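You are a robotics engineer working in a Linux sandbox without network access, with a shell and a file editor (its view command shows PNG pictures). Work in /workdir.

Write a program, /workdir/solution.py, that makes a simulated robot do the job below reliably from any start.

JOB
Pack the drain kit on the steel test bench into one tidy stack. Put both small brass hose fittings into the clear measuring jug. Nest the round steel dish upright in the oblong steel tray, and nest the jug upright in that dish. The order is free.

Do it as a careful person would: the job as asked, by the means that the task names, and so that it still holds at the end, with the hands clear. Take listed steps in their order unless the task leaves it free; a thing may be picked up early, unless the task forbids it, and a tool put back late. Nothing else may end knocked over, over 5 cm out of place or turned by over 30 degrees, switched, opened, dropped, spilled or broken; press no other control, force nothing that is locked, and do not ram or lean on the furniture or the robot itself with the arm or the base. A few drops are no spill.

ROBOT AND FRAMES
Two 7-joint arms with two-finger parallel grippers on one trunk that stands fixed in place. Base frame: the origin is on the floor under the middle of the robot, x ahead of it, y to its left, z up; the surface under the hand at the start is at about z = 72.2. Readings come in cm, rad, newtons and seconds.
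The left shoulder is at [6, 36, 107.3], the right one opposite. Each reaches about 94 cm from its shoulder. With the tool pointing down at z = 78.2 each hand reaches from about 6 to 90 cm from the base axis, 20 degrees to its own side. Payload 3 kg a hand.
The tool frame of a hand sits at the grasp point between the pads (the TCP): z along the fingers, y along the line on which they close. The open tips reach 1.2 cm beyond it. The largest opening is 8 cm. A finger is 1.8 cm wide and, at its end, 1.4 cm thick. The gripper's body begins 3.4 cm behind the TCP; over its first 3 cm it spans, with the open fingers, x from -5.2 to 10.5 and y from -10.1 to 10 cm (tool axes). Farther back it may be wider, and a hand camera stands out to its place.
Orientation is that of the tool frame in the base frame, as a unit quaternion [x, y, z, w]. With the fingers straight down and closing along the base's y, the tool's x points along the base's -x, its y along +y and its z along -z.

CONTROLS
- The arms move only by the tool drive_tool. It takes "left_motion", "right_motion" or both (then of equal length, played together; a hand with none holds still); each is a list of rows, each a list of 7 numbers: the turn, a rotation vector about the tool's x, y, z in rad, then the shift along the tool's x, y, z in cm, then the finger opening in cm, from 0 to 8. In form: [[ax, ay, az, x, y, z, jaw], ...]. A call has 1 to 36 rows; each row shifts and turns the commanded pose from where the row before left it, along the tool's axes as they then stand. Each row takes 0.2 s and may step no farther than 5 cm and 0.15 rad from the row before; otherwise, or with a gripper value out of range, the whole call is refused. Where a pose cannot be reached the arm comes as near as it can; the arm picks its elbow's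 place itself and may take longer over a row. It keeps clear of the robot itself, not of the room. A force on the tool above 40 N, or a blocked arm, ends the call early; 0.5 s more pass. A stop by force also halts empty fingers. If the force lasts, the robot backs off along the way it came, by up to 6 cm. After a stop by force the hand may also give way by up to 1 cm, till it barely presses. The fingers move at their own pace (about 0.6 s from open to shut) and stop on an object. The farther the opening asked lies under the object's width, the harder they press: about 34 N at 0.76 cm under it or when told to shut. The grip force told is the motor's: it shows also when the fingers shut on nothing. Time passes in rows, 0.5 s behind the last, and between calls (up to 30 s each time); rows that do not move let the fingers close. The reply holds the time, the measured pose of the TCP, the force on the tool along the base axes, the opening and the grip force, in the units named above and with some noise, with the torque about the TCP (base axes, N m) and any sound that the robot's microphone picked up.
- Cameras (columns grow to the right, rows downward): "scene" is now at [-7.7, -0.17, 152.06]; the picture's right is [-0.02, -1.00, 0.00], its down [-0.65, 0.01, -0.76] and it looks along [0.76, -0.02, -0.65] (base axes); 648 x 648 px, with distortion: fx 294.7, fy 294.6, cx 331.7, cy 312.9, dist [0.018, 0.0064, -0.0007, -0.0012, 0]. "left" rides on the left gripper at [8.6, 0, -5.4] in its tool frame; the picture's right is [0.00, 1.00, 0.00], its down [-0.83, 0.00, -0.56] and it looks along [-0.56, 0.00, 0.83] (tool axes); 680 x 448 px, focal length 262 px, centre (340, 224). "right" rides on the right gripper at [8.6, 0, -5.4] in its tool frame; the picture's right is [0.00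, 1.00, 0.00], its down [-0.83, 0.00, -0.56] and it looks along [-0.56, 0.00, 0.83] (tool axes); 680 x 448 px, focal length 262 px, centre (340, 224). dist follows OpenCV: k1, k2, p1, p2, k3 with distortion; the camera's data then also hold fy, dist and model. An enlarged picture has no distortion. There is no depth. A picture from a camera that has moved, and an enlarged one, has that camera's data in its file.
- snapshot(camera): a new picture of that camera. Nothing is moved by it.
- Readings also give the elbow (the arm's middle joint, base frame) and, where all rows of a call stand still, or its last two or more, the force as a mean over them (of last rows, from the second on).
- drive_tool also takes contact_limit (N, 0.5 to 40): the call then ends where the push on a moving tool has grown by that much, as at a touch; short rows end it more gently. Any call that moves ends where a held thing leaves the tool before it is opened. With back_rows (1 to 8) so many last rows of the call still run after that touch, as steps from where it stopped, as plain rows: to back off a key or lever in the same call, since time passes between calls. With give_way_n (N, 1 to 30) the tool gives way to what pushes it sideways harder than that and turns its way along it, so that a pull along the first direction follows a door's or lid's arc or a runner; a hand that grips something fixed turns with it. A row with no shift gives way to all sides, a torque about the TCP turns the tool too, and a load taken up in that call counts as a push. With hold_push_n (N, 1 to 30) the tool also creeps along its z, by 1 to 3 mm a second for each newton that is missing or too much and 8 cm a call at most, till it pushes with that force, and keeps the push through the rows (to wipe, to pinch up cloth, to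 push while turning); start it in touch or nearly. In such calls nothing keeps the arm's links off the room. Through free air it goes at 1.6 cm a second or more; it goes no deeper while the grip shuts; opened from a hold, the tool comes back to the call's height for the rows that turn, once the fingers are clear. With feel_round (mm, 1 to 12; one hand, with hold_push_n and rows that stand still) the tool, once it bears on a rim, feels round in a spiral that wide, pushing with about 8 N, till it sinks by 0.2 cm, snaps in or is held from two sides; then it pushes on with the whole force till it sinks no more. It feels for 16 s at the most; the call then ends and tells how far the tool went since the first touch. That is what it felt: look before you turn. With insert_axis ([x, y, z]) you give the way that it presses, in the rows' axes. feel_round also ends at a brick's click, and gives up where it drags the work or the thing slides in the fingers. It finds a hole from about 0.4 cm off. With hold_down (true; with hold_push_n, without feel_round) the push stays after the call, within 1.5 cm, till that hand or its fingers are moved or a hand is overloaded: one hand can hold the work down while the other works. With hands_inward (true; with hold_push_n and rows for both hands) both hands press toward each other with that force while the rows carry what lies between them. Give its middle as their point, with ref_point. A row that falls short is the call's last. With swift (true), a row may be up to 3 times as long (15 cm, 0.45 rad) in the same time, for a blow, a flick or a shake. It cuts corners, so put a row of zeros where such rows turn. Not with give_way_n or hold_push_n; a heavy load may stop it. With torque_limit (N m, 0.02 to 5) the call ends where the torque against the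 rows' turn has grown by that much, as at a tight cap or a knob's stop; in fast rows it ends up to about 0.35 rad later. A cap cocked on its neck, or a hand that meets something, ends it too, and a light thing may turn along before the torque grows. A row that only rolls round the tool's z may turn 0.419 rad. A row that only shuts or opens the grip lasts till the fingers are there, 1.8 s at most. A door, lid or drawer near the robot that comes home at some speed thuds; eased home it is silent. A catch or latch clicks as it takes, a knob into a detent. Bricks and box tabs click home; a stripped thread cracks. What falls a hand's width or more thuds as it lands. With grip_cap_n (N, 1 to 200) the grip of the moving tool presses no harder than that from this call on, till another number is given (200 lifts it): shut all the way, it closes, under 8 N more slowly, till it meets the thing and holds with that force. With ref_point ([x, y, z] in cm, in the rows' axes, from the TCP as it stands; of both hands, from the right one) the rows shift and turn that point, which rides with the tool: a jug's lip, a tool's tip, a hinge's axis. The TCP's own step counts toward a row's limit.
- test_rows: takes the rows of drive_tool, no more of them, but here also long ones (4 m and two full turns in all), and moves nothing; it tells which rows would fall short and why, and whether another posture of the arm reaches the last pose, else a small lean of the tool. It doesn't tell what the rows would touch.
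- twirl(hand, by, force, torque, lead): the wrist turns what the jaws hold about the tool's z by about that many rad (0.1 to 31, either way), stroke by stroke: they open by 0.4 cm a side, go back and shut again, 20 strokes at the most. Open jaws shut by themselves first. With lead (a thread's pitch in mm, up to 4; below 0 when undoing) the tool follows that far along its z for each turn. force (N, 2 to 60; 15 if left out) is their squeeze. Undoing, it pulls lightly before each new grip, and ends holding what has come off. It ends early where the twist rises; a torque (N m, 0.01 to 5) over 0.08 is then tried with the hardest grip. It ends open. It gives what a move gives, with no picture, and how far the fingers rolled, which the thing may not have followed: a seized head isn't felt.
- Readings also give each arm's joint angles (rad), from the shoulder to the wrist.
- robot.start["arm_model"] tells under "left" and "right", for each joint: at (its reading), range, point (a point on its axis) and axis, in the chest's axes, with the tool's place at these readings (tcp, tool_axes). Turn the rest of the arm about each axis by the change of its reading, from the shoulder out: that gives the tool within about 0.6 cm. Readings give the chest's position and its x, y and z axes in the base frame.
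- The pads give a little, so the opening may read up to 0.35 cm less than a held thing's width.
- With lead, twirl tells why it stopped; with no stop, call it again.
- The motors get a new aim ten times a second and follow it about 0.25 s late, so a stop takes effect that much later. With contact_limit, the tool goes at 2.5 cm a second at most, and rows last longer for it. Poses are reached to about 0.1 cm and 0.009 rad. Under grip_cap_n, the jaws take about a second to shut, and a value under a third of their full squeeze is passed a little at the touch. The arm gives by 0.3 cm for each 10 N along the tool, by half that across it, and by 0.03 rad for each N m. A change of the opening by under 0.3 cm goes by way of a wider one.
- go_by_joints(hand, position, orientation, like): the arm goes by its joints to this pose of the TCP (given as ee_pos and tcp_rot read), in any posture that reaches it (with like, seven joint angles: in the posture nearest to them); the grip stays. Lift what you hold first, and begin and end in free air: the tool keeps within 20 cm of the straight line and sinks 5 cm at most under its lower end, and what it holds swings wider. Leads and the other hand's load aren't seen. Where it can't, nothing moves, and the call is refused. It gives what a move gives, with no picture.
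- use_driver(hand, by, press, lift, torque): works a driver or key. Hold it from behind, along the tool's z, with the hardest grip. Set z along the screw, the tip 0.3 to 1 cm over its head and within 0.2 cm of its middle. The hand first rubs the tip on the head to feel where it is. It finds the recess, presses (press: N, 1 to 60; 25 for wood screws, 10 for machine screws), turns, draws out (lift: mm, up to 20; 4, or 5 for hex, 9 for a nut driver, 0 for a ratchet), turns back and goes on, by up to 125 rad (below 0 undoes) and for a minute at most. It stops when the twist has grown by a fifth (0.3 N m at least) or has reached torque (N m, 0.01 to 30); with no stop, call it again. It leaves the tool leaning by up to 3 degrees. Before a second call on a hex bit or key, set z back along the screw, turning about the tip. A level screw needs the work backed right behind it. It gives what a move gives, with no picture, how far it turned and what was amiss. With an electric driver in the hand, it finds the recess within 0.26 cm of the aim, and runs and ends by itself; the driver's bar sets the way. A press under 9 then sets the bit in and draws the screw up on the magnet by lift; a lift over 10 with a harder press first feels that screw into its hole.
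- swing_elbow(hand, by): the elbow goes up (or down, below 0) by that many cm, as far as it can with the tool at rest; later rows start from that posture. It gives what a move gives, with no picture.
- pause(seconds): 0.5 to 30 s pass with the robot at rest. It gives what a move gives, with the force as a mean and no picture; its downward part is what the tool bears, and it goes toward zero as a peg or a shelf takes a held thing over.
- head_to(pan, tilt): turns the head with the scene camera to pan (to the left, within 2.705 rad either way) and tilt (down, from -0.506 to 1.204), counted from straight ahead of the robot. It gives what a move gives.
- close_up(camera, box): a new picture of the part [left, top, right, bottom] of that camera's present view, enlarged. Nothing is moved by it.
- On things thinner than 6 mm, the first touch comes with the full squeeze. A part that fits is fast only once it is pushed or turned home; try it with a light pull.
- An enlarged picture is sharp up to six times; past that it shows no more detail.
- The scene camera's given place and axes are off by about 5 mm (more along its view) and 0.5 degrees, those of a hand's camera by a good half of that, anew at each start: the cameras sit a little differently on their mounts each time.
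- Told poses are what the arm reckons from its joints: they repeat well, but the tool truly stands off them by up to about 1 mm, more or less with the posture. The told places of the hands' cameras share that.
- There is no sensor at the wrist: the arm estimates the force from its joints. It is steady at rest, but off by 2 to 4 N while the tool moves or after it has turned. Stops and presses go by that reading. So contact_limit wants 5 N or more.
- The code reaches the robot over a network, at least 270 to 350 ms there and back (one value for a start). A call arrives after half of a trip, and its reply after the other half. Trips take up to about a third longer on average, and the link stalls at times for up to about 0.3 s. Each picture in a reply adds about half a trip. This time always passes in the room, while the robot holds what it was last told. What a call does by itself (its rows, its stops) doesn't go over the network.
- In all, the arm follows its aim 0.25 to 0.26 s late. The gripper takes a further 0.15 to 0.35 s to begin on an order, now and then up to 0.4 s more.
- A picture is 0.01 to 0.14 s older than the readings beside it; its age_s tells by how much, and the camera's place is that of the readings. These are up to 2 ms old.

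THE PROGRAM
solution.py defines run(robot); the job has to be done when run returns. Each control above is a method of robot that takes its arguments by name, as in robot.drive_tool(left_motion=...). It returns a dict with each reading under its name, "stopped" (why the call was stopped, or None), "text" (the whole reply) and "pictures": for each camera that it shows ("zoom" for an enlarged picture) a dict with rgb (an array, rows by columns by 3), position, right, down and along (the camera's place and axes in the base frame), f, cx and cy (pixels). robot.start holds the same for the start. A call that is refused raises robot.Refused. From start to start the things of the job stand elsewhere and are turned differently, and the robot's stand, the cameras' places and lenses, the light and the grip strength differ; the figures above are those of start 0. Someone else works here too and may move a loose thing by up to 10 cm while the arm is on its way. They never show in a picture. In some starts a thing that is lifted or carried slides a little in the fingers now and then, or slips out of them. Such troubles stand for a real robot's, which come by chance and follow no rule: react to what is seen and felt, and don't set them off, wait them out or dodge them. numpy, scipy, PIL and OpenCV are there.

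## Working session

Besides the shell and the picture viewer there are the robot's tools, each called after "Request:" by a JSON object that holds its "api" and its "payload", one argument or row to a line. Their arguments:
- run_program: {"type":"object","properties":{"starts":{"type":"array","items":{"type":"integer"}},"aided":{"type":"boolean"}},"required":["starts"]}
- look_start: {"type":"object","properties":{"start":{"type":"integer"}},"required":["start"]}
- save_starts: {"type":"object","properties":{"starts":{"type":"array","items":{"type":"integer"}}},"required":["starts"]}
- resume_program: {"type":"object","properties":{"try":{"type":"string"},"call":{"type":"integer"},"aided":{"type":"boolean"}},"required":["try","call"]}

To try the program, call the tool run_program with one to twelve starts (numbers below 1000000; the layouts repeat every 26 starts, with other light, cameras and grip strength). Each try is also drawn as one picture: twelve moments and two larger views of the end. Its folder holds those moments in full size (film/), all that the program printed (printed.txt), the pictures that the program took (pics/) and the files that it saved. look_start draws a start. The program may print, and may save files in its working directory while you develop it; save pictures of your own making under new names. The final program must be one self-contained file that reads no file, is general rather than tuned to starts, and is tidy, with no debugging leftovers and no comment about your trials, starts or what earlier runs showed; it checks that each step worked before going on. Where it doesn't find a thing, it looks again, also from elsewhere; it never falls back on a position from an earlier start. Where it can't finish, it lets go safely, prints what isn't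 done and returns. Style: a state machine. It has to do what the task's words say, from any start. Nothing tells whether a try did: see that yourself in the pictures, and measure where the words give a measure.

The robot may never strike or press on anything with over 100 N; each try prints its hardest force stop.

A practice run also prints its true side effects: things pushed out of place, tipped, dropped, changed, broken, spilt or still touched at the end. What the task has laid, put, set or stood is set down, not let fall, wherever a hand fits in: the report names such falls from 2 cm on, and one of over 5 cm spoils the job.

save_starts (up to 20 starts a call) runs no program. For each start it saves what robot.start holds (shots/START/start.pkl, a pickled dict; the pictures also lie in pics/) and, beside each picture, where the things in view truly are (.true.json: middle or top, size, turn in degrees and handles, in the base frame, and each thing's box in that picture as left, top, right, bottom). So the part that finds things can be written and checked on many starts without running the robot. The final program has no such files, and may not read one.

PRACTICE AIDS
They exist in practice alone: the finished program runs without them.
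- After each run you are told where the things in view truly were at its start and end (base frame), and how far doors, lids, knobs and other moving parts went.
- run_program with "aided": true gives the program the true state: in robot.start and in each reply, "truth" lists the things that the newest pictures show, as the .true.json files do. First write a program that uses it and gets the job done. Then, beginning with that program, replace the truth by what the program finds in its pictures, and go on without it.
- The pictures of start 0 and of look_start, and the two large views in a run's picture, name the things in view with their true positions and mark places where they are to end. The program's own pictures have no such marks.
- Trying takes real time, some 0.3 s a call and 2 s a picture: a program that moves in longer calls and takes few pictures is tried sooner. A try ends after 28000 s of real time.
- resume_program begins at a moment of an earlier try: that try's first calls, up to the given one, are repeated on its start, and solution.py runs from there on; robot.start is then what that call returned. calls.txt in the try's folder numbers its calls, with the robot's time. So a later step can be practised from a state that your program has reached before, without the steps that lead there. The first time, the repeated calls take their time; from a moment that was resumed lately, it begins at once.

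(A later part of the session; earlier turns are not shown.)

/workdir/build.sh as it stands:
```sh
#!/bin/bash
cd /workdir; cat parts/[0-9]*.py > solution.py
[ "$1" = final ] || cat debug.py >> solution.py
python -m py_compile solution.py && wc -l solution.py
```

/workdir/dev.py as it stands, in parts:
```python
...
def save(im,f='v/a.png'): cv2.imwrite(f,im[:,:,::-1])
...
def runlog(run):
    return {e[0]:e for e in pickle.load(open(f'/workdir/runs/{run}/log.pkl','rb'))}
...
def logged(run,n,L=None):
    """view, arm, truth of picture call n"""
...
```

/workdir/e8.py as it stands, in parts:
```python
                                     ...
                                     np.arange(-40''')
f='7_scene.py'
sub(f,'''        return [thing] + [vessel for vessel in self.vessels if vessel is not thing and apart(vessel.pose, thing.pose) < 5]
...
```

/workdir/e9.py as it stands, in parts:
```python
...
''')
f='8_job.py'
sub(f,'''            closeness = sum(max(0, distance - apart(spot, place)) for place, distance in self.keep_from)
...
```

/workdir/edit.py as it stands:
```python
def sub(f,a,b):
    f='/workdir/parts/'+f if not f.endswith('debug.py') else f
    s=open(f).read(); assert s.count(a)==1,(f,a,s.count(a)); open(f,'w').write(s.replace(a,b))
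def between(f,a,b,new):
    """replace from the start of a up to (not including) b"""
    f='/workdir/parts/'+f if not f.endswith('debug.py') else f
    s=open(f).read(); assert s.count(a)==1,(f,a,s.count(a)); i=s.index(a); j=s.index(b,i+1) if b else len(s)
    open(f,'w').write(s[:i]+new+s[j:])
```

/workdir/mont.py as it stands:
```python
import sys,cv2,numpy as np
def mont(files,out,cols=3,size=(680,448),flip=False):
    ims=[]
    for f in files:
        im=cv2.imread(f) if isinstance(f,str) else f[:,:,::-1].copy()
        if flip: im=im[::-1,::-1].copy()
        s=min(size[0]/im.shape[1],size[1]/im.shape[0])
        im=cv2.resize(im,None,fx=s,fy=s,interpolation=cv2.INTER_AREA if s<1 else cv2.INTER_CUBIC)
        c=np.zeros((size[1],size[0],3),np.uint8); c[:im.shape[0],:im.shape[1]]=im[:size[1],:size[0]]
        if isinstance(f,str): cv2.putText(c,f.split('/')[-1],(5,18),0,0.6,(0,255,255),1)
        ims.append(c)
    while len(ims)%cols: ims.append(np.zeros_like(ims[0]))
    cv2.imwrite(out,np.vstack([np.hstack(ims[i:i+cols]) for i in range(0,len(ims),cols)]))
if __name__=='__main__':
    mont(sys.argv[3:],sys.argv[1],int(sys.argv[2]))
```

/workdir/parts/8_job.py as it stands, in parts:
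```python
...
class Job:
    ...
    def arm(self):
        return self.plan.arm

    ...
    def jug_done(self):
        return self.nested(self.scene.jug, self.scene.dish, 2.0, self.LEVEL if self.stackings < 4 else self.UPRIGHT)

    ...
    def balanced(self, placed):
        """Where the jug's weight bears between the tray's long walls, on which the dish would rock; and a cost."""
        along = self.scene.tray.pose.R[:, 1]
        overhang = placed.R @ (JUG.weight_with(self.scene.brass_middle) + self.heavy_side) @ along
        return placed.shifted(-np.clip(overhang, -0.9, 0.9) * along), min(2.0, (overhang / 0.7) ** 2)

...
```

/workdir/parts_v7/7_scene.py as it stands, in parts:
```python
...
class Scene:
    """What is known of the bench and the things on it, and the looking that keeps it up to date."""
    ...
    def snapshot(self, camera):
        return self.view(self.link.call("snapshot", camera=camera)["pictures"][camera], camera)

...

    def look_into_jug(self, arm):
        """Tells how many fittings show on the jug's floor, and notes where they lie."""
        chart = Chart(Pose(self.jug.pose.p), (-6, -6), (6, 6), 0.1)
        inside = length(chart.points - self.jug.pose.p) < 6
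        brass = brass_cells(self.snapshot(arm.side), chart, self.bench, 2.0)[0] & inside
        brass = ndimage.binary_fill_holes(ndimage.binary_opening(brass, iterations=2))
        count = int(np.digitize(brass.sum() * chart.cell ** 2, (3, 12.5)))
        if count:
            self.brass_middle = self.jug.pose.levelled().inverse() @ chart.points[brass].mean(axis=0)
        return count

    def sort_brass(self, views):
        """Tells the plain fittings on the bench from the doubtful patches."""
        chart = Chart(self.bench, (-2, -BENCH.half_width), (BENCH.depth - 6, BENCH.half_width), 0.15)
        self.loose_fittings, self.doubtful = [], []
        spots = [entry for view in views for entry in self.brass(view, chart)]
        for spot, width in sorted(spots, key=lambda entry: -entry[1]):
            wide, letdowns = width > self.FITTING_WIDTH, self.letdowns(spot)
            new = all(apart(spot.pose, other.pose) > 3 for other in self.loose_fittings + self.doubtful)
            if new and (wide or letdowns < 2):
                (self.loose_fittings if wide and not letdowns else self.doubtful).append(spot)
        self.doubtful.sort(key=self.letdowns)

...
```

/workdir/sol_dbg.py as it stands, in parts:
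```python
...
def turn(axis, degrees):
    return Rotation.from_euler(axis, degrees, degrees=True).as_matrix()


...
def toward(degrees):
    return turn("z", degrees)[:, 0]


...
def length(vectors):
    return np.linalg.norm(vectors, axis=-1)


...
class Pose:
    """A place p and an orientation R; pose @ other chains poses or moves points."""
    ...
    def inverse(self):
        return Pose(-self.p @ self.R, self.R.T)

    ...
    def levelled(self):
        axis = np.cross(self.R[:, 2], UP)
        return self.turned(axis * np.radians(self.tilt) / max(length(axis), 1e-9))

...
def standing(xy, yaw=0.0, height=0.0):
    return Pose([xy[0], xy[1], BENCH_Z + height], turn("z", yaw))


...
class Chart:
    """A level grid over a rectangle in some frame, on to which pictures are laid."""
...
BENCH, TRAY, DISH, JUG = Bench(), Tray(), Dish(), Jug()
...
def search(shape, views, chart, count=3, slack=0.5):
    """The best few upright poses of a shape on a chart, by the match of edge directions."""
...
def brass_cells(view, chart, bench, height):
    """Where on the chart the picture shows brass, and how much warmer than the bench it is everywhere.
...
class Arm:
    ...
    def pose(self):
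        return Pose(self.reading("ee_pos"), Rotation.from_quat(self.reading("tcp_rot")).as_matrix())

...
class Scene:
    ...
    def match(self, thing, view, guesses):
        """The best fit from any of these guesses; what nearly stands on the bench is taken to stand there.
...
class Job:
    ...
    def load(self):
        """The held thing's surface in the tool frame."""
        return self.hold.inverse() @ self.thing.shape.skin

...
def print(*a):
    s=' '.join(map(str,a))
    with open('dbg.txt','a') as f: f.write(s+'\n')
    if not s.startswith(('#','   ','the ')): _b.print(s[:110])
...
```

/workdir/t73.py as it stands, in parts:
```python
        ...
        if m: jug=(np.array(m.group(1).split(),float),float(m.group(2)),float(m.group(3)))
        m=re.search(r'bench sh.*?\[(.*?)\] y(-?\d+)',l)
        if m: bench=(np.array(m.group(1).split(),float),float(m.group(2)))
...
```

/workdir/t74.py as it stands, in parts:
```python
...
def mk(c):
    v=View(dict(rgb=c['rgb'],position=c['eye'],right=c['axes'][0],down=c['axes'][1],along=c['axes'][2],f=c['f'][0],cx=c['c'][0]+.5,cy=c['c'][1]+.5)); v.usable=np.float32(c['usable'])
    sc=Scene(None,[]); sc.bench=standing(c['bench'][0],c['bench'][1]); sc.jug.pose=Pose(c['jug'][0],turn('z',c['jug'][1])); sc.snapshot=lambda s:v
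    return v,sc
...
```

View /workdir/v/a.png

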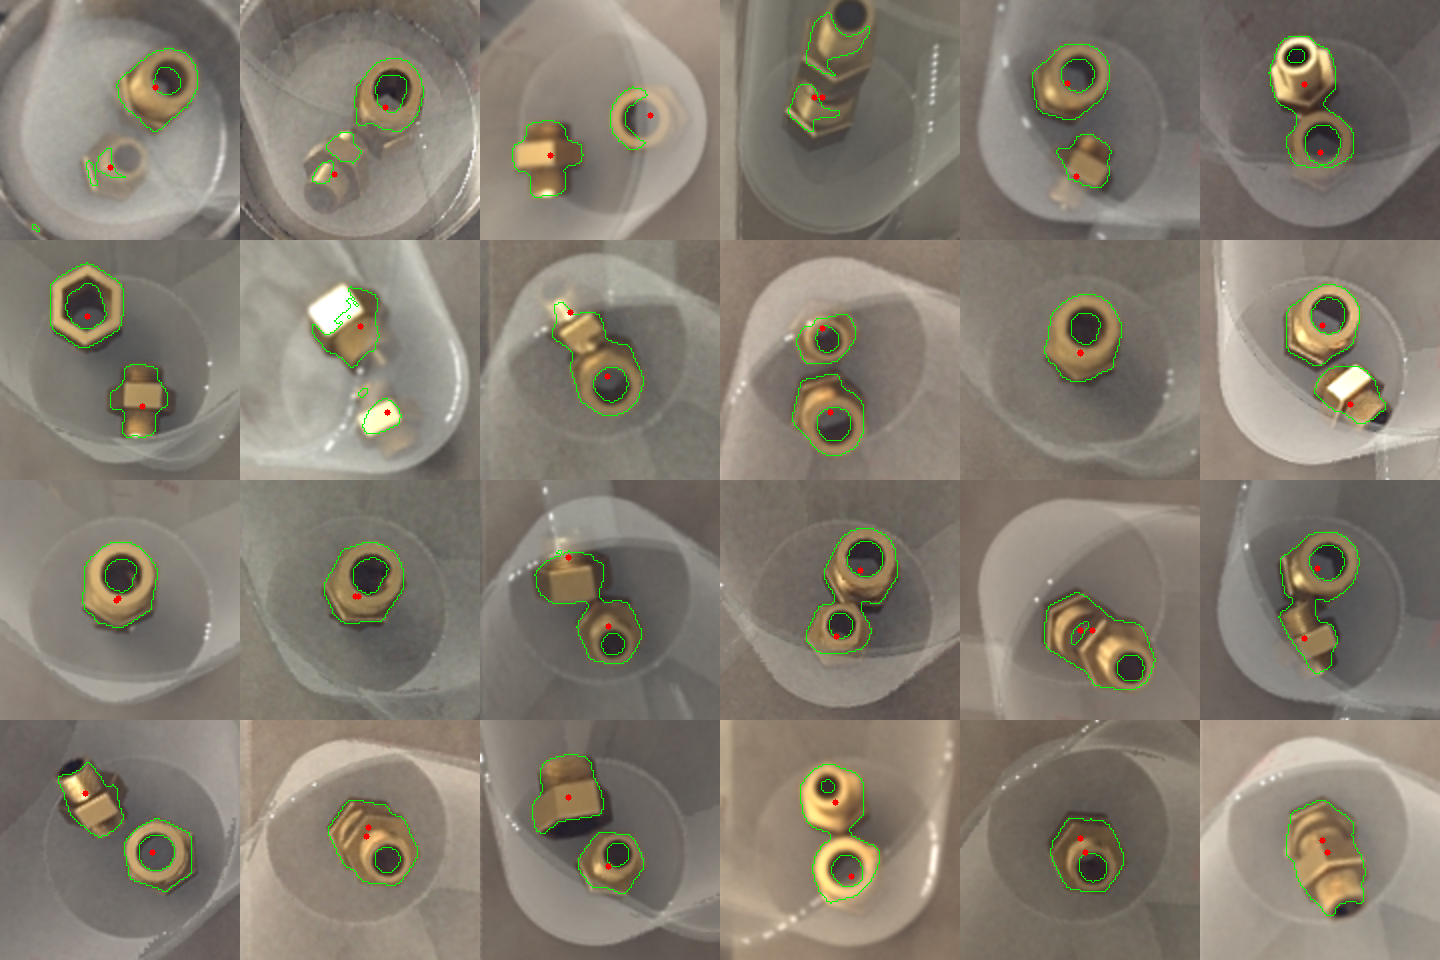

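```bash
cd /workdir && cat > t75.py <<'E'
from dev import *
import re,os
D=[]
for d in sorted(glob.glob('runs/0[34]*/dbg.txt')):
    run=d.split('/')[1]
    if not os.path.exists(f'runs/{run}/log.pkl'): continue
    L=None; state=''; job=''
    for l in open(d).read().split('\n'):
        m=re.match(r'#\d+ t\d+ (\w+)',l)
        if m: state=m.group(1)
        if l.startswith('the '): job=l
        m=re.search(r'#(\d+) confirm jug',l)
        if m and state=='release' and 'jug to the dish' in job:
            L=L or runlog(run); n=int(m.group(1)); tr={}
            for k in sorted(L):
                if k<=n: tr.update({t['name']:t for t in L[k][3].get('truth',[])})
            if 'drip tray' not in tr: continue
            ty=turn('z',tr['drip tray']['yaw']); c=np.array(tr['steel parts dish']['centre']); tilt=tr['steel parts dish']['tilt']
            rel=lambda p:(np.array(p)-c)@ty
            u,ni,ft,mid=[rel(tr[k][w]) for k,w in(('brass hose union','centre'),('brass hose nipple','centre'),('jug','top'),('measuring jug','centre'))]
            h=(toward(tr['jug']['yaw'])@ty)[1]
            s=np.sign(mid[1]-ft[1]-1.5*h) if tilt>2 else 0
            a=np.radians(tilt)*s
            y=lambda p:p[1]*np.cos(a)-p[2]*np.sin(a)
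            dc=(c-tr['drip tray']['top'])@ty
            D.append((s,y(u),y(ni),y(ft),h,dc[0],dc[1],tilt,c[2])); 
            if s or abs(c[2]-76.6)>.15: print(run,n,np.array(D[-1]))
            state=''
D=np.array(D); np.save('tip.npy',D); print(len(D))
D=D[abs(D[:,8]-76.6)<.15]
best=[]
for wu in np.arange(0.1,0.7,0.05):
  for wn in np.arange(0.1,0.7,0.05):
    if wu+wn>0.95: continue
    for hh in np.arange(0,1.0,0.05):
        x=wu*D[:,1]+wn*D[:,2]+(1-wu-wn)*D[:,3]+hh*D[:,4]
        for T in np.arange(0.1,1.2,0.05):
            z=np.where(D[:,0]==0,T-abs(x),D[:,0]*x-T)/0.08
            best.append((np.logaddexp(0,-z).sum(),wu,wn,hh,T,(z<0).sum()))
best.sort(); 
for b in best[:8]: print(np.array(b))
_,wu,wn,hh,T,_=best[0]; x=wu*D[:,1]+wn*D[:,2]+(1-wu-wn)*D[:,3]+hh*D[:,4]
print(np.sort(abs(x[D[:,0]==0]))[::-1][:30]); print(np.sort((x*D[:,0])[D[:,0]!=0]))
E
python t75.py
```

```text
030_start13 207 [ 1.    0.3   2.21  1.16 -0.28  1.33 -0.74 14.   75.6 ]
030_start22 137 [ 1.   -0.91  1.66 -0.17  0.98  0.    0.2   5.   76.6 ]
031_start36 108 [ 1.    0.85  1.36  0.09  1.   -0.01  0.22  7.   76.6 ]
034_start39 161 [-1.    1.18 -2.41  0.37 -0.86  0.1  -0.01  7.   76.6 ]
034_start39 189 [-1.    1.08 -2.51  0.27 -0.87  0.1  -0.01  7.   76.6 ]
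034_start39 264 [-1.    1.23 -2.6  -0.24 -0.98  0.09 -0.11  8.   76.6 ]
034_start39 366 [-1.    1.44 -2.16 -0.55 -0.99 -0.01 -0.1   7.   76.6 ]
034_start42 101 [-1.   -1.55 -1.45  0.25  1.   -0.04 -0.14  6.   76.6 ]
034_start42 159 [-1.   -1.71 -1.55  0.06  1.   -0.04 -0.14  7.   76.6 ]
034_start42 233 [-1.   -1.74 -1.54  0.19  1.    0.05 -0.09  8.   76.6 ]
034_start42 307 [-1.   -1.83 -1.63  0.16  1.    0.05 -0.09  5.   76.6 ]
040_start63 107 [ 1.   -0.78  3.11  0.32  0.85  0.    0.    6.   76.6 ]
040_start65 109 [ 1.    1.85 -0.28  0.02  0.34 -0.06  0.31  6.   76.6 ]
040_start67 103 [ 1.    1.75 -0.45  0.13  0.24  0.    0.1   5.   76.6 ]
040_start67 134 [ 1.   -0.19  0.04 -0.79 -0.29 -0.1   0.1   5.   76.6 ]
83
[487.5    0.25   0.1    0.2    0.45  17.  ]
[487.81   0.25   0.1    0.25   0.45  17.  ]
[487.85   0.3    0.1    0.25   0.5   18.  ]
[488.16   0.3    0.1    0.25   0.45  17.  ]
[488.22   0.25   0.1    0.2    0.5   18.  ]
[488.29   0.3    0.1    0.2    0.5   18.  ]
[488.34   0.25   0.1    0.15   0.45  19.  ]
[488.36   0.3    0.1    0.3    0.5   17.  ]
[16.3   7.75  7.71  4.19  1.1   0.55  0.53  0.45  0.43  0.43  0.34  0.33  0.32  0.32  0.31  0.31  0.31  0.27  0.26  0.25  0.25  0.24  0.24  0.22  0.22  0.22  0.22  0.21  0.2   0.19]
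[-0.62 -0.12 -0.02  0.02  0.17  0.26  0.3   0.32  0.34  0.42  0.49  0.51  0.52  0.61]
```

```bash
cd /workdir && cat > t76.py <<'E'
import numpy as np
np.set_printoptions(precision=2,suppress=True,linewidth=200)
D=np.load('tip.npy'); D=D[(abs(D[:,8]-76.6)<.15)&(abs(D[:,1:4]).max(axis=1)<4.5)]
D=np.vstack([D,[1,-1.27,2.52,0.78,0.66,0,0,9,76.6],[1,-1.39,2.4,0.37,0.66,0,0,9,76.6],[1,-1.39,2.4,0.1,0.66,0,0,9,76.6]])
print(len(D)); best=[]
for wu in np.arange(0.05,0.7,0.05):
  for wn in np.arange(0.05,0.7,0.05):
    if wu+wn>0.95: continue
    for hh in np.arange(0,1.0,0.05):
      for k in (0,):
        x=wu*D[:,1]+wn*D[:,2]+(1-wu-wn)*D[:,3]+hh*D[:,4]
        for T in np.arange(0.1,1.2,0.05):
            z=np.where(D[:,0]==0,T-abs(x),D[:,0]*x-T)/0.07
            best.append((-np.log(0.02+0.98/(1+np.exp(-z))).sum(),wu,wn,hh,T,(z<0).sum()))
best.sort()
for b in best[:10]: print(np.array(b))
_,wu,wn,hh,T,_=best[0]; x=wu*D[:,1]+wn*D[:,2]+(1-wu-wn)*D[:,3]+hh*D[:,4]
print(np.sort(abs(x[D[:,0]==0]))[::-1][:30]); print(np.sort((x*D[:,0])[D[:,0]!=0]))
for i in np.argsort(-abs(x))[:26]: print(D[i],round(x[i],2))
E
python t76.py
```

```text
80
[12.84  0.4   0.4   0.4   0.65  3.  ]
[12.99  0.35  0.35  0.35  0.55  3.  ]
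[13.15  0.35  0.35  0.35  0.6   4.  ]
[13.31  0.4   0.4   0.45  0.65  3.  ]
[13.34  0.35  0.35  0.3   0.55  3.  ]
[13.34  0.4   0.35  0.4   0.6   4.  ]
[13.36  0.4   0.4   0.45  0.7   4.  ]
[13.36  0.4   0.4   0.35  0.65  4.  ]
[13.41  0.35  0.35  0.4   0.6   5.  ]
[13.44  0.4   0.4   0.4   0.7   5.  ]
[0.99 0.62 0.6  0.58 0.58 0.55 0.51 0.5  0.5  0.49 0.48 0.46 0.44 0.44 0.41 0.39 0.39 0.38 0.36 0.33 0.32 0.32 0.3  0.27 0.26 0.26 0.24 0.22 0.22 0.2 ]
[-0.34  0.64  0.66  0.69  0.74  0.75  0.76  0.77  0.8   0.87  0.87  0.89  0.92  0.95  0.99  1.3   1.33]
[ 1.   -0.78  3.11  0.32  0.85  0.    0.    6.   76.6 ] 1.33
[ 1.    0.85  1.36  0.09  1.   -0.01  0.22  7.   76.6 ] 1.3
[-1.    1.23 -2.6  -0.24 -0.98  0.09 -0.11  8.   76.6 ] -0.99
[ 0.    0.3  -2.3   0.1  -0.52 -0.1   0.    2.   76.6 ] -0.99
[-1.   -1.83 -1.63  0.16  1.    0.05 -0.09  5.   76.6 ] -0.95
[ 1.   -1.27  2.52  0.78  0.66  0.    0.    9.   76.6 ] 0.92
[-1.   -1.71 -1.55  0.06  1.   -0.04 -0.14  7.   76.6 ] -0.89
[-1.   -1.74 -1.54  0.19  1.    0.05 -0.09  8.   76.6 ] -0.87
[-1.    1.08 -2.51  0.27 -0.87  0.1  -0.01  7.   76.6 ] -0.87
[-1.    1.44 -2.16 -0.55 -0.99 -0.01 -0.1   7.   76.6 ] -0.8
[ 1.    1.85 -0.28  0.02  0.34 -0.06  0.31  6.   76.6 ] 0.77
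[-1.    1.18 -2.41  0.37 -0.86  0.1  -0.01  7.   76.6 ] -0.76
[-1.   -1.55 -1.45  0.25  1.   -0.04 -0.14  6.   76.6 ] -0.75
[ 1.   -1.39  2.4   0.37  0.66  0.    0.    9.   76.6 ] 0.74
[ 1.   -1.39  2.4   0.1   0.66  0.    0.    9.   76.6 ] 0.69
[ 1.   -0.91  1.66 -0.17  0.98  0.    0.2   5.   76.6 ] 0.66
[ 1.    1.75 -0.45  0.13  0.24  0.    0.1   5.   76.6 ] 0.64
[ 0.    1.13 -2.07  0.67 -0.95 -0.11  0.09  0.   76.6 ] -0.62
[ 0.    1.26 -1.95  0.22 -0.91 -0.05  0.08  1.   76.6 ] -0.6
[ 0.   -0.73 -1.31  0.46  0.36  0.04  0.09  0.   76.6 ] -0.58
[ 0.    0.55 -0.77 -0.44 -0.99  0.    0.    1.   76.6 ] -0.58
[ 0.    1.33 -0.48 -0.31  0.68  0.    0.    0.   76.6 ] 0.55
[ 0.    1.63 -2.28  0.07 -0.67 -0.1   0.02  0.   76.6 ] -0.51
[ 0.    0.56 -2.85  0.2   0.93 -0.14 -0.15  1.   76.6 ] -0.5
[ 0.   -0.63  1.91 -0.16  0.05  0.    0.    1.   76.6 ] 0.5
[ 0.   -0.3   2.6  -0.2  -0.97  0.    0.1   0.   76.6 ] 0.49
```

```bash
cd /workdir && cat > t77.py <<'E'
from t74 import *
S=[]
for c in C:
    if c['state'] not in('approach','drop_in') or len(c['F'])==0: continue
    v,sc=mk(c); true=(np.mean([f[1] for f in c['F']],axis=0)-c['tjug']['top'])[:2]
    S.append((c,v,sc,true))
def mask(v,sc,t,h,R=6):
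    chart=Chart(Pose(sc.jug.pose.p),(-6,-6),(6,6),0.1); r=length(chart.points-sc.jug.pose.p)
    b,w=brass_cells(v,chart,sc.bench,h)
    if t is None: m=b&(r<6)
    else:
        m=(b|(w>np.percentile(w[r<5],40)+t))&(r<R)
    m=ndimage.binary_fill_holes(ndimage.binary_opening(m,iterations=2))
    return chart,m
def mid(chart,m,how):
    P=chart.points[m][:,:2]
    if not len(P): return None
    if how=='mean': return P.mean(axis=0)
    if how=='hull':
        hull=cv2.fillConvexPoly(np.zeros(m.shape,np.uint8),cv2.convexHull(np.argwhere(m)[:,::-1]),1)>0
        return chart.points[hull][:,:2].mean(axis=0)
    if how=='rect': return np.array(cv2.minAreaRect(np.float32(P))[0])
    if how=='circ': return np.array(cv2.minEnclosingCircle(np.float32(P))[0])
if __name__=='__main__':
  for t,R in ((None,6),(0.06,5),(0.08,5),(0.08,6),(0.1,5),(0.1,6),(0.12,6)):
   for h in(2.0,2.7):
    M=[mask(v,sc,t,h,R) for c,v,sc,true in S]
    for how in('mean','hull','rect','circ'):
        o=''
        for st in('approach','drop_in'):
            e=[]
            for (c,v,sc,true),(chart,m) in zip(S,M):
                if c['state']!=st or len(c['F'])!=2: continue
                p=mid(chart,m,how); e.append(9 if p is None else length(p-sc.jug.pose.p[:2]-true))
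            o+=f' {st} {np.percentile(e,[50,75,90,97])}'
        print(t,R,h,how,o)
E
python t77.py
```

```text
None 6 2.0 mean  approach [0.77 1.22 1.88 2.02] drop_in [0.51 0.76 1.07 1.74]
None 6 2.0 hull  approach [0.67 1.01 1.31 1.49] drop_in [0.47 0.7  0.87 1.08]
None 6 2.0 rect  approach [0.54 0.86 1.11 1.28] drop_in [0.47 0.63 0.81 1.02]
None 6 2.0 circ  approach [0.71 0.93 1.08 1.29] drop_in [0.5  0.66 0.84 1.04]
None 6 2.7 mean  approach [0.55 0.95 1.5  1.72] drop_in [0.36 0.59 0.84 1.37]
None 6 2.7 hull  approach [0.46 0.81 0.99 1.06] drop_in [0.36 0.5  0.66 0.83]
None 6 2.7 rect  approach [0.41 0.59 0.82 0.95] drop_in [0.33 0.49 0.62 0.78]
None 6 2.7 circ  approach [0.5  0.64 0.8  0.93] drop_in [0.35 0.53 0.72 0.78]
0.06 5 2.0 mean  approach [0.54 0.74 0.89 1.14] drop_in [0.45 0.64 0.78 1.  ]
0.06 5 2.0 hull  approach [0.46 0.62 0.84 0.94] drop_in [0.43 0.58 0.7  0.81]
0.06 5 2.0 rect  approach [0.44 0.55 0.7  0.98] drop_in [0.38 0.54 0.66 0.78]
0.06 5 2.0 circ  approach [0.51 0.71 0.8  0.98] drop_in [0.47 0.6  0.71 0.83]
0.06 5 2.7 mean  approach [0.36 0.55 0.67 0.86] drop_in [0.35 0.5  0.61 0.74]
0.06 5 2.7 hull  approach [0.26 0.4  0.57 0.73] drop_in [0.34 0.43 0.56 0.6 ]
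0.06 5 2.7 rect  approach [0.29 0.39 0.48 0.68] drop_in [0.3  0.4  0.51 0.61]
0.06 5 2.7 circ  approach [0.3  0.43 0.53 0.72] drop_in [0.32 0.41 0.53 0.77]
0.08 5 2.0 mean  approach [0.6  0.78 1.09 1.2 ] drop_in [0.47 0.65 0.82 0.91]
0.08 5 2.0 hull  approach [0.47 0.64 0.83 1.01] drop_in [0.44 0.62 0.73 0.83]
0.08 5 2.0 rect  approach [0.41 0.57 0.71 0.94] drop_in [0.44 0.55 0.72 0.85]
0.08 5 2.0 circ  approach [0.52 0.72 0.8  0.96] drop_in [0.45 0.59 0.7  0.83]
0.08 5 2.7 mean  approach [0.42 0.57 0.75 0.97] drop_in [0.34 0.53 0.62 0.71]
0.08 5 2.7 hull  approach [0.28 0.44 0.56 0.81] drop_in [0.34 0.45 0.56 0.63]
0.08 5 2.7 rect  approach [0.32 0.4  0.49 0.7 ] drop_in [0.3  0.42 0.51 0.64]
0.08 5 2.7 circ  approach [0.3  0.43 0.55 0.7 ] drop_in [0.32 0.43 0.52 0.69]
0.08 6 2.0 mean  approach [0.71 0.91 1.16 1.21] drop_in [0.42 0.64 0.85 1.05]
0.08 6 2.0 hull  approach [0.89 1.56 1.88 2.27] drop_in [0.71 1.17 2.   2.27]
0.08 6 2.0 rect  approach [0.83 1.62 2.24 2.51] drop_in [0.61 1.1  1.63 2.07]
0.08 6 2.0 circ  approach [0.85 1.71 1.85 2.32] drop_in [0.65 1.34 1.82 2.1 ]
0.08 6 2.7 mean  approach [0.51 0.8  0.97 1.29] drop_in [0.44 0.58 0.68 1.  ]
0.08 6 2.7 hull  approach [0.58 1.49 2.01 2.42] drop_in [0.55 1.34 2.14 2.35]
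0.08 6 2.7 rect  approach [0.57 1.6  1.98 2.52] drop_in [0.55 1.26 1.75 2.12]
0.08 6 2.7 circ  approach [0.58 1.57 1.97 2.1 ] drop_in [0.55 1.4  1.91 2.13]
0.1 5 2.0 mean  approach [0.62 0.86 1.17 1.27] drop_in [0.47 0.7  0.84 1.05]
0.1 5 2.0 hull  approach [0.51 0.73 0.83 1.06] drop_in [0.44 0.63 0.75 0.84]
0.1 5 2.0 rect  approach [0.43 0.61 0.75 0.96] drop_in [0.43 0.56 0.74 0.93]
0.1 5 2.0 circ  approach [0.55 0.74 0.85 0.98] drop_in [0.45 0.59 0.75 0.84]
0.1 5 2.7 mean  approach [0.42 0.61 0.82 1.07] drop_in [0.34 0.54 0.66 0.84]
0.1 5 2.7 hull  approach [0.29 0.48 0.56 0.83] drop_in [0.34 0.46 0.56 0.62]
0.1 5 2.7 rect  approach [0.33 0.41 0.5  0.7 ] drop_in [0.32 0.45 0.54 0.7 ]
0.1 5 2.7 circ  approach [0.32 0.5  0.62 0.71] drop_in [0.32 0.45 0.57 0.77]
0.1 6 2.0 mean  approach [0.62 0.89 1.2  1.29] drop_in [0.47 0.7  0.85 1.09]
0.1 6 2.0 hull  approach [0.61 0.89 1.24 1.64] drop_in [0.44 0.68 0.79 1.11]
0.1 6 2.0 rect  approach [0.58 0.86 1.28 1.9 ] drop_in [0.46 0.58 0.8  1.18]
0.1 6 2.0 circ  approach [0.61 0.85 1.27 1.74] drop_in [0.45 0.6  0.81 1.13]
0.1 6 2.7 mean  approach [0.42 0.61 1.08 1.28] drop_in [0.34 0.56 0.69 0.86]
0.1 6 2.7 hull  approach [0.43 0.56 1.26 1.9 ] drop_in [0.35 0.5  0.58 0.8 ]
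0.1 6 2.7 rect  approach [0.38 0.56 1.32 1.79] drop_in [0.33 0.47 0.59 0.84]
0.1 6 2.7 circ  approach [0.4  0.64 1.48 1.89] drop_in [0.35 0.46 0.62 0.9 ]
0.12 6 2.0 mean  approach [0.7  0.97 1.31 1.42] drop_in [0.47 0.73 0.92 1.17]
0.12 6 2.0 hull  approach [0.56 0.8  1.06 1.61] drop_in [0.44 0.65 0.8  1.01]
0.12 6 2.0 rect  approach [0.46 0.7  0.92 1.56] drop_in [0.46 0.61 0.77 0.93]
0.12 6 2.0 circ  approach [0.65 0.81 0.96 1.73] drop_in [0.45 0.6  0.8  0.92]
0.12 6 2.7 mean  approach [0.45 0.72 1.17 1.31] drop_in [0.35 0.56 0.74 0.89]
0.12 6 2.7 hull  approach [0.34 0.54 1.01 1.82] drop_in [0.35 0.52 0.58 0.79]
0.12 6 2.7 rect  approach [0.37 0.48 0.85 1.87] drop_in [0.32 0.46 0.56 0.71]
0.12 6 2.7 circ  approach [0.4  0.56 0.82 1.95] drop_in [0.33 0.47 0.57 0.74]
```

```bash
cd /workdir && cat > t78.py <<'E'
from t77 import *
for t,R in ((0.05,4.7),(0.06,4.7),(0.06,5),(0.07,5),(0.07,5.3)):
   for h in(2.7,3.0,3.3,3.6):
    M=[mask(v,sc,t,h,R) for c,v,sc,true in S]
    for how in('rect',):
        o=''
        for st,k in(('approach',2),('drop_in',2),('drop_in',1)):
            e=[]
            for (c,v,sc,true),(chart,m) in zip(S,M):
                if c['state']!=st or len(c['F'])!=k: continue
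                p=mid(chart,m,how); e.append(9 if p is None else length(p-sc.jug.pose.p[:2]-true))
            o+=f' {st}{k} {np.percentile(e,[50,75,90,100])}'
        print(t,R,h,how,o)
E
python t78.py
```

```text
0.05 4.7 2.7 rect  approach2 [0.28 0.39 0.49 0.75] drop_in2 [0.29 0.36 0.51 0.83] drop_in1 [0.2  0.3  0.47 2.14]
0.05 4.7 3.0 rect  approach2 [0.26 0.39 0.46 0.64] drop_in2 [0.26 0.36 0.51 0.74] drop_in1 [0.28 0.37 0.51 2.13]
0.05 4.7 3.3 rect  approach2 [0.29 0.44 0.54 0.58] drop_in2 [0.23 0.39 0.52 0.8 ] drop_in1 [0.36 0.46 0.58 2.03]
0.05 4.7 3.6 rect  approach2 [0.39 0.56 0.67 1.02] drop_in2 [0.25 0.39 0.59 0.88] drop_in1 [0.45 0.55 0.72 1.94]
0.06 4.7 2.7 rect  approach2 [0.29 0.36 0.46 0.7 ] drop_in2 [0.3  0.39 0.51 0.83] drop_in1 [0.2  0.27 0.41 1.99]
0.06 4.7 3.0 rect  approach2 [0.29 0.39 0.5  0.58] drop_in2 [0.25 0.37 0.53 0.76] drop_in1 [0.28 0.36 0.44 1.88]
0.06 4.7 3.3 rect  approach2 [0.28 0.47 0.55 0.59] drop_in2 [0.24 0.37 0.55 0.82] drop_in1 [0.35 0.44 0.56 1.84]
0.06 4.7 3.6 rect  approach2 [0.36 0.55 0.65 0.83] drop_in2 [0.26 0.4  0.61 0.87] drop_in1 [0.43 0.53 0.62 1.75]
0.06 5 2.7 rect  approach2 [0.29 0.39 0.48 0.81] drop_in2 [0.3  0.4  0.51 0.83] drop_in1 [0.2  0.27 0.41 2.08]
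0.06 5 3.0 rect  approach2 [0.29 0.4  0.5  0.7 ] drop_in2 [0.25 0.38 0.53 0.77] drop_in1 [0.28 0.36 0.44 2.02]
0.06 5 3.3 rect  approach2 [0.31 0.47 0.55 1.16] drop_in2 [0.24 0.37 0.55 0.86] drop_in1 [0.35 0.43 0.55 1.95]
0.06 5 3.6 rect  approach2 [0.37 0.56 0.65 1.1 ] drop_in2 [0.26 0.4  0.61 0.91] drop_in1 [0.43 0.53 0.62 1.8 ]
0.07 5 2.7 rect  approach2 [0.31 0.37 0.49 0.82] drop_in2 [0.3  0.39 0.52 0.8 ] drop_in1 [0.19 0.27 0.37 1.95]
0.07 5 3.0 rect  approach2 [0.31 0.42 0.49 0.7 ] drop_in2 [0.26 0.37 0.53 0.77] drop_in1 [0.27 0.35 0.43 0.66]
0.07 5 3.3 rect  approach2 [0.27 0.47 0.57 1.13] drop_in2 [0.25 0.4  0.54 0.86] drop_in1 [0.35 0.42 0.49 0.77]
0.07 5 3.6 rect  approach2 [0.4  0.55 0.66 1.15] drop_in2 [0.28 0.4  0.61 0.91] drop_in1 [0.44 0.53 0.58 0.85]
0.07 5.3 2.7 rect  approach2 [0.31 0.37 0.49 0.96] drop_in2 [0.32 0.43 0.53 1.18] drop_in1 [0.19 0.27 0.37 1.95]
0.07 5.3 3.0 rect  approach2 [0.32 0.44 0.53 1.41] drop_in2 [0.3  0.39 0.54 1.2 ] drop_in1 [0.27 0.35 0.43 0.66]
0.07 5.3 3.3 rect  approach2 [0.33 0.47 0.58 1.35] drop_in2 [0.28 0.43 0.54 0.86] drop_in1 [0.35 0.42 0.49 0.77]
0.07 5.3 3.6 rect  approach2 [0.42 0.63 0.69 1.33] drop_in2 [0.29 0.41 0.59 0.91] drop_in1 [0.44 0.53 0.58 0.85]
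```

```bash
cd /workdir && cat edit.py && cat > t79.py <<'E'
from t74 import *
A_={0:[],1:[],2:[]}
for c in C:
    if c['state'] not in('approach','drop_in','count'): continue
    v,sc=mk(c); chart=Chart(Pose(sc.jug.pose.p),(-6,-6),(6,6),0.1); r=length(chart.points-sc.jug.pose.p)
    row=[]
    for h in(2.0,2.8):
        b,w=brass_cells(v,chart,sc.bench,h)
        row.append(ndimage.binary_fill_holes(ndimage.binary_opening(b&(r<6),iterations=2)).sum()*.01)
    fl=r<4.9
    row.append(ndimage.binary_fill_holes(ndimage.binary_opening((b|(w>np.percentile(w[fl],40)+0.07))&fl,iterations=2)).sum()*.01)
    A_[len(c['F'])].append(row)
for k,a in A_.items():
    a=np.array(a); print(k,len(a))
    if len(a):
        for j in range(3): print('  ',np.percentile(a[:,j],[0,3,10,25,50,75,90,97,100]))
E
python t79.py
```

```text
def sub(f,a,b):
    f='/workdir/parts/'+f if not f.endswith('debug.py') else f
    s=open(f).read(); assert s.count(a)==1,(f,a,s.count(a)); open(f,'w').write(s.replace(a,b))
def between(f,a,b,new):
    """replace from the start of a up to (not including) b"""
    f='/workdir/parts/'+f if not f.endswith('debug.py') else f
    s=open(f).read(); assert s.count(a)==1,(f,a,s.count(a)); i=s.index(a); j=s.index(b,i+1) if b else len(s)
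    open(f,'w').write(s[:i]+new+s[j:])
0 2
   [0. 0. 0. 0. 0. 0. 0. 0. 0.]
   [0. 0. 0. 0. 0. 0. 0. 0. 0.]
   [0. 0. 0. 0. 0. 0. 0. 0. 0.]
1 132
   [ 2.16  4.39  8.05  9.59 10.19 10.69 10.82 11.12 12.07]
   [ 1.85  4.16  7.61  9.02  9.64 10.11 10.25 10.5  11.4 ]
   [ 6.63  8.98  9.2  10.9  11.44 11.82 12.07 12.72 13.92]
2 110
   [ 4.98 10.23 12.3  13.17 17.4  18.47 19.55 20.34 22.55]
   [ 4.64  9.37 11.49 12.5  16.55 17.41 18.44 19.26 21.49]
   [12.19 13.63 14.46 18.91 20.45 21.43 22.23 23.72 25.37]
```

```bash
cd /workdir && cat > e10.py <<'E'
from edit import *
between('7_scene.py','    def look_into_jug(self, arm):','    def sort_brass','''    def look_into_jug(self, arm):
        """Tells how many fittings show on the jug's floor, and notes their middle. Through the wall, brass is pale."""
        chart = Chart(Pose(self.jug.pose.p), (-5, -5), (5, 5), 0.1)
        floor = length(chart.points - self.jug.pose.p) < JUG.foot_radius
        plain, warmer = brass_cells(self.snapshot(arm.side), chart, self.bench, 2.9)
        pale = warmer > np.percentile(warmer[floor], 40) + 0.07
        brass = ndimage.binary_fill_holes(ndimage.binary_opening((plain | pale) & floor, iterations=2))
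        count = int(np.digitize(brass.sum() * chart.cell ** 2, (4.5, 14.5))) if (plain & brass).sum() > 50 else 0
        if count:
            middle = cv2.minAreaRect(np.float32(chart.points[brass][:, :2]))[0]
            self.brass_middle = self.jug.pose.levelled().inverse() @ [*middle, self.jug.pose.p[2]]
        return count

''')
sub('8_job.py','min(2.0, (overhang / 0.7) ** 2)','min(4.0, (overhang / 0.7) ** 2)')
sub('8_job.py','self.LEVEL if self.stackings < 4 else','self.LEVEL if self.stackings < 5 else')
E
python e10.py && python t74.py | head -8 && cat > t80.py <<'E'
from dev import *
import re,os
out=[]
for d in sorted(glob.glob('runs/0[34]*/dbg.txt'))[-45:]:
    run=d.split('/')[1]
    if not os.path.exists(f'runs/{run}/log.pkl'): continue
    L=None; state=''; bench=None
    for l in open(d).read().split('\n'):
        m=re.match(r'#\d+ t\d+ (\w+)',l)
        if m: state=m.group(1)
        m=re.search(r'bench sh.*?\[(.*?)\] y(-?\d+)',l)
        if m: bench=standing(np.array(m.group(1).split(),float),float(m.group(2)))
        m=re.search(r'#(\d+) confirm jug True.*?\[(.*?)\] y(-?\d+) t([\d.]+)',l)
        if m and state in('carry','approach','release'):
            L=L or runlog(run); v,arm,tr=logged(run,int(m.group(1)),L)
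            if 'jug' not in tr: continue
            F=[k for k in tr if k.startswith('brass hose') and length(np.subtract(tr[k]['centre'],tr['jug']['top'])[:2])<5.5 and tr[k]['centre'][2]<tr['jug']['top'][2]+8]
            if F: continue
            sc=Scene(None,[]); sc.bench=bench; sc.jug.pose=Pose(np.array(m.group(2).split(),float),turn('z',float(m.group(3)))); sc.snapshot=lambda s:v
            try: out.append((sc.look_into_jug(arm),run,m.group(1),state))
            except Mishap as e: pass
print(len(out),[o for o in out if o[0]])
E
python t80.py
```

```text
approach 41 [0.19 0.28 0.38 0.47 0.59]
drop_in 69 [0.21 0.3  0.38 0.51 0.59]
(280, '040_start58', 446, 'drop_in', 2) [-0.72  0.15] 0.97
(181, '035_start29', 140, 'approach', 2) [ 0.32 -0.51] 0.95
(250, '039_start62', 65, 'drop_in', 2) [-0.46  0.33] 0.98
(1, '030_start12', 62, 'drop_in', 1) [0.49 0.18] 0.96
(248, '039_start59', 107, 'approach', 2) [-0.14  0.48] 0.94
(321, '041_start71', 115, 'approach', 2) [-0.41 -0.19] 0.94
39 []
```

```bash
cd /workdir && ./build.sh && cp -r parts parts_v8
```

```text
1936 solution.py
```

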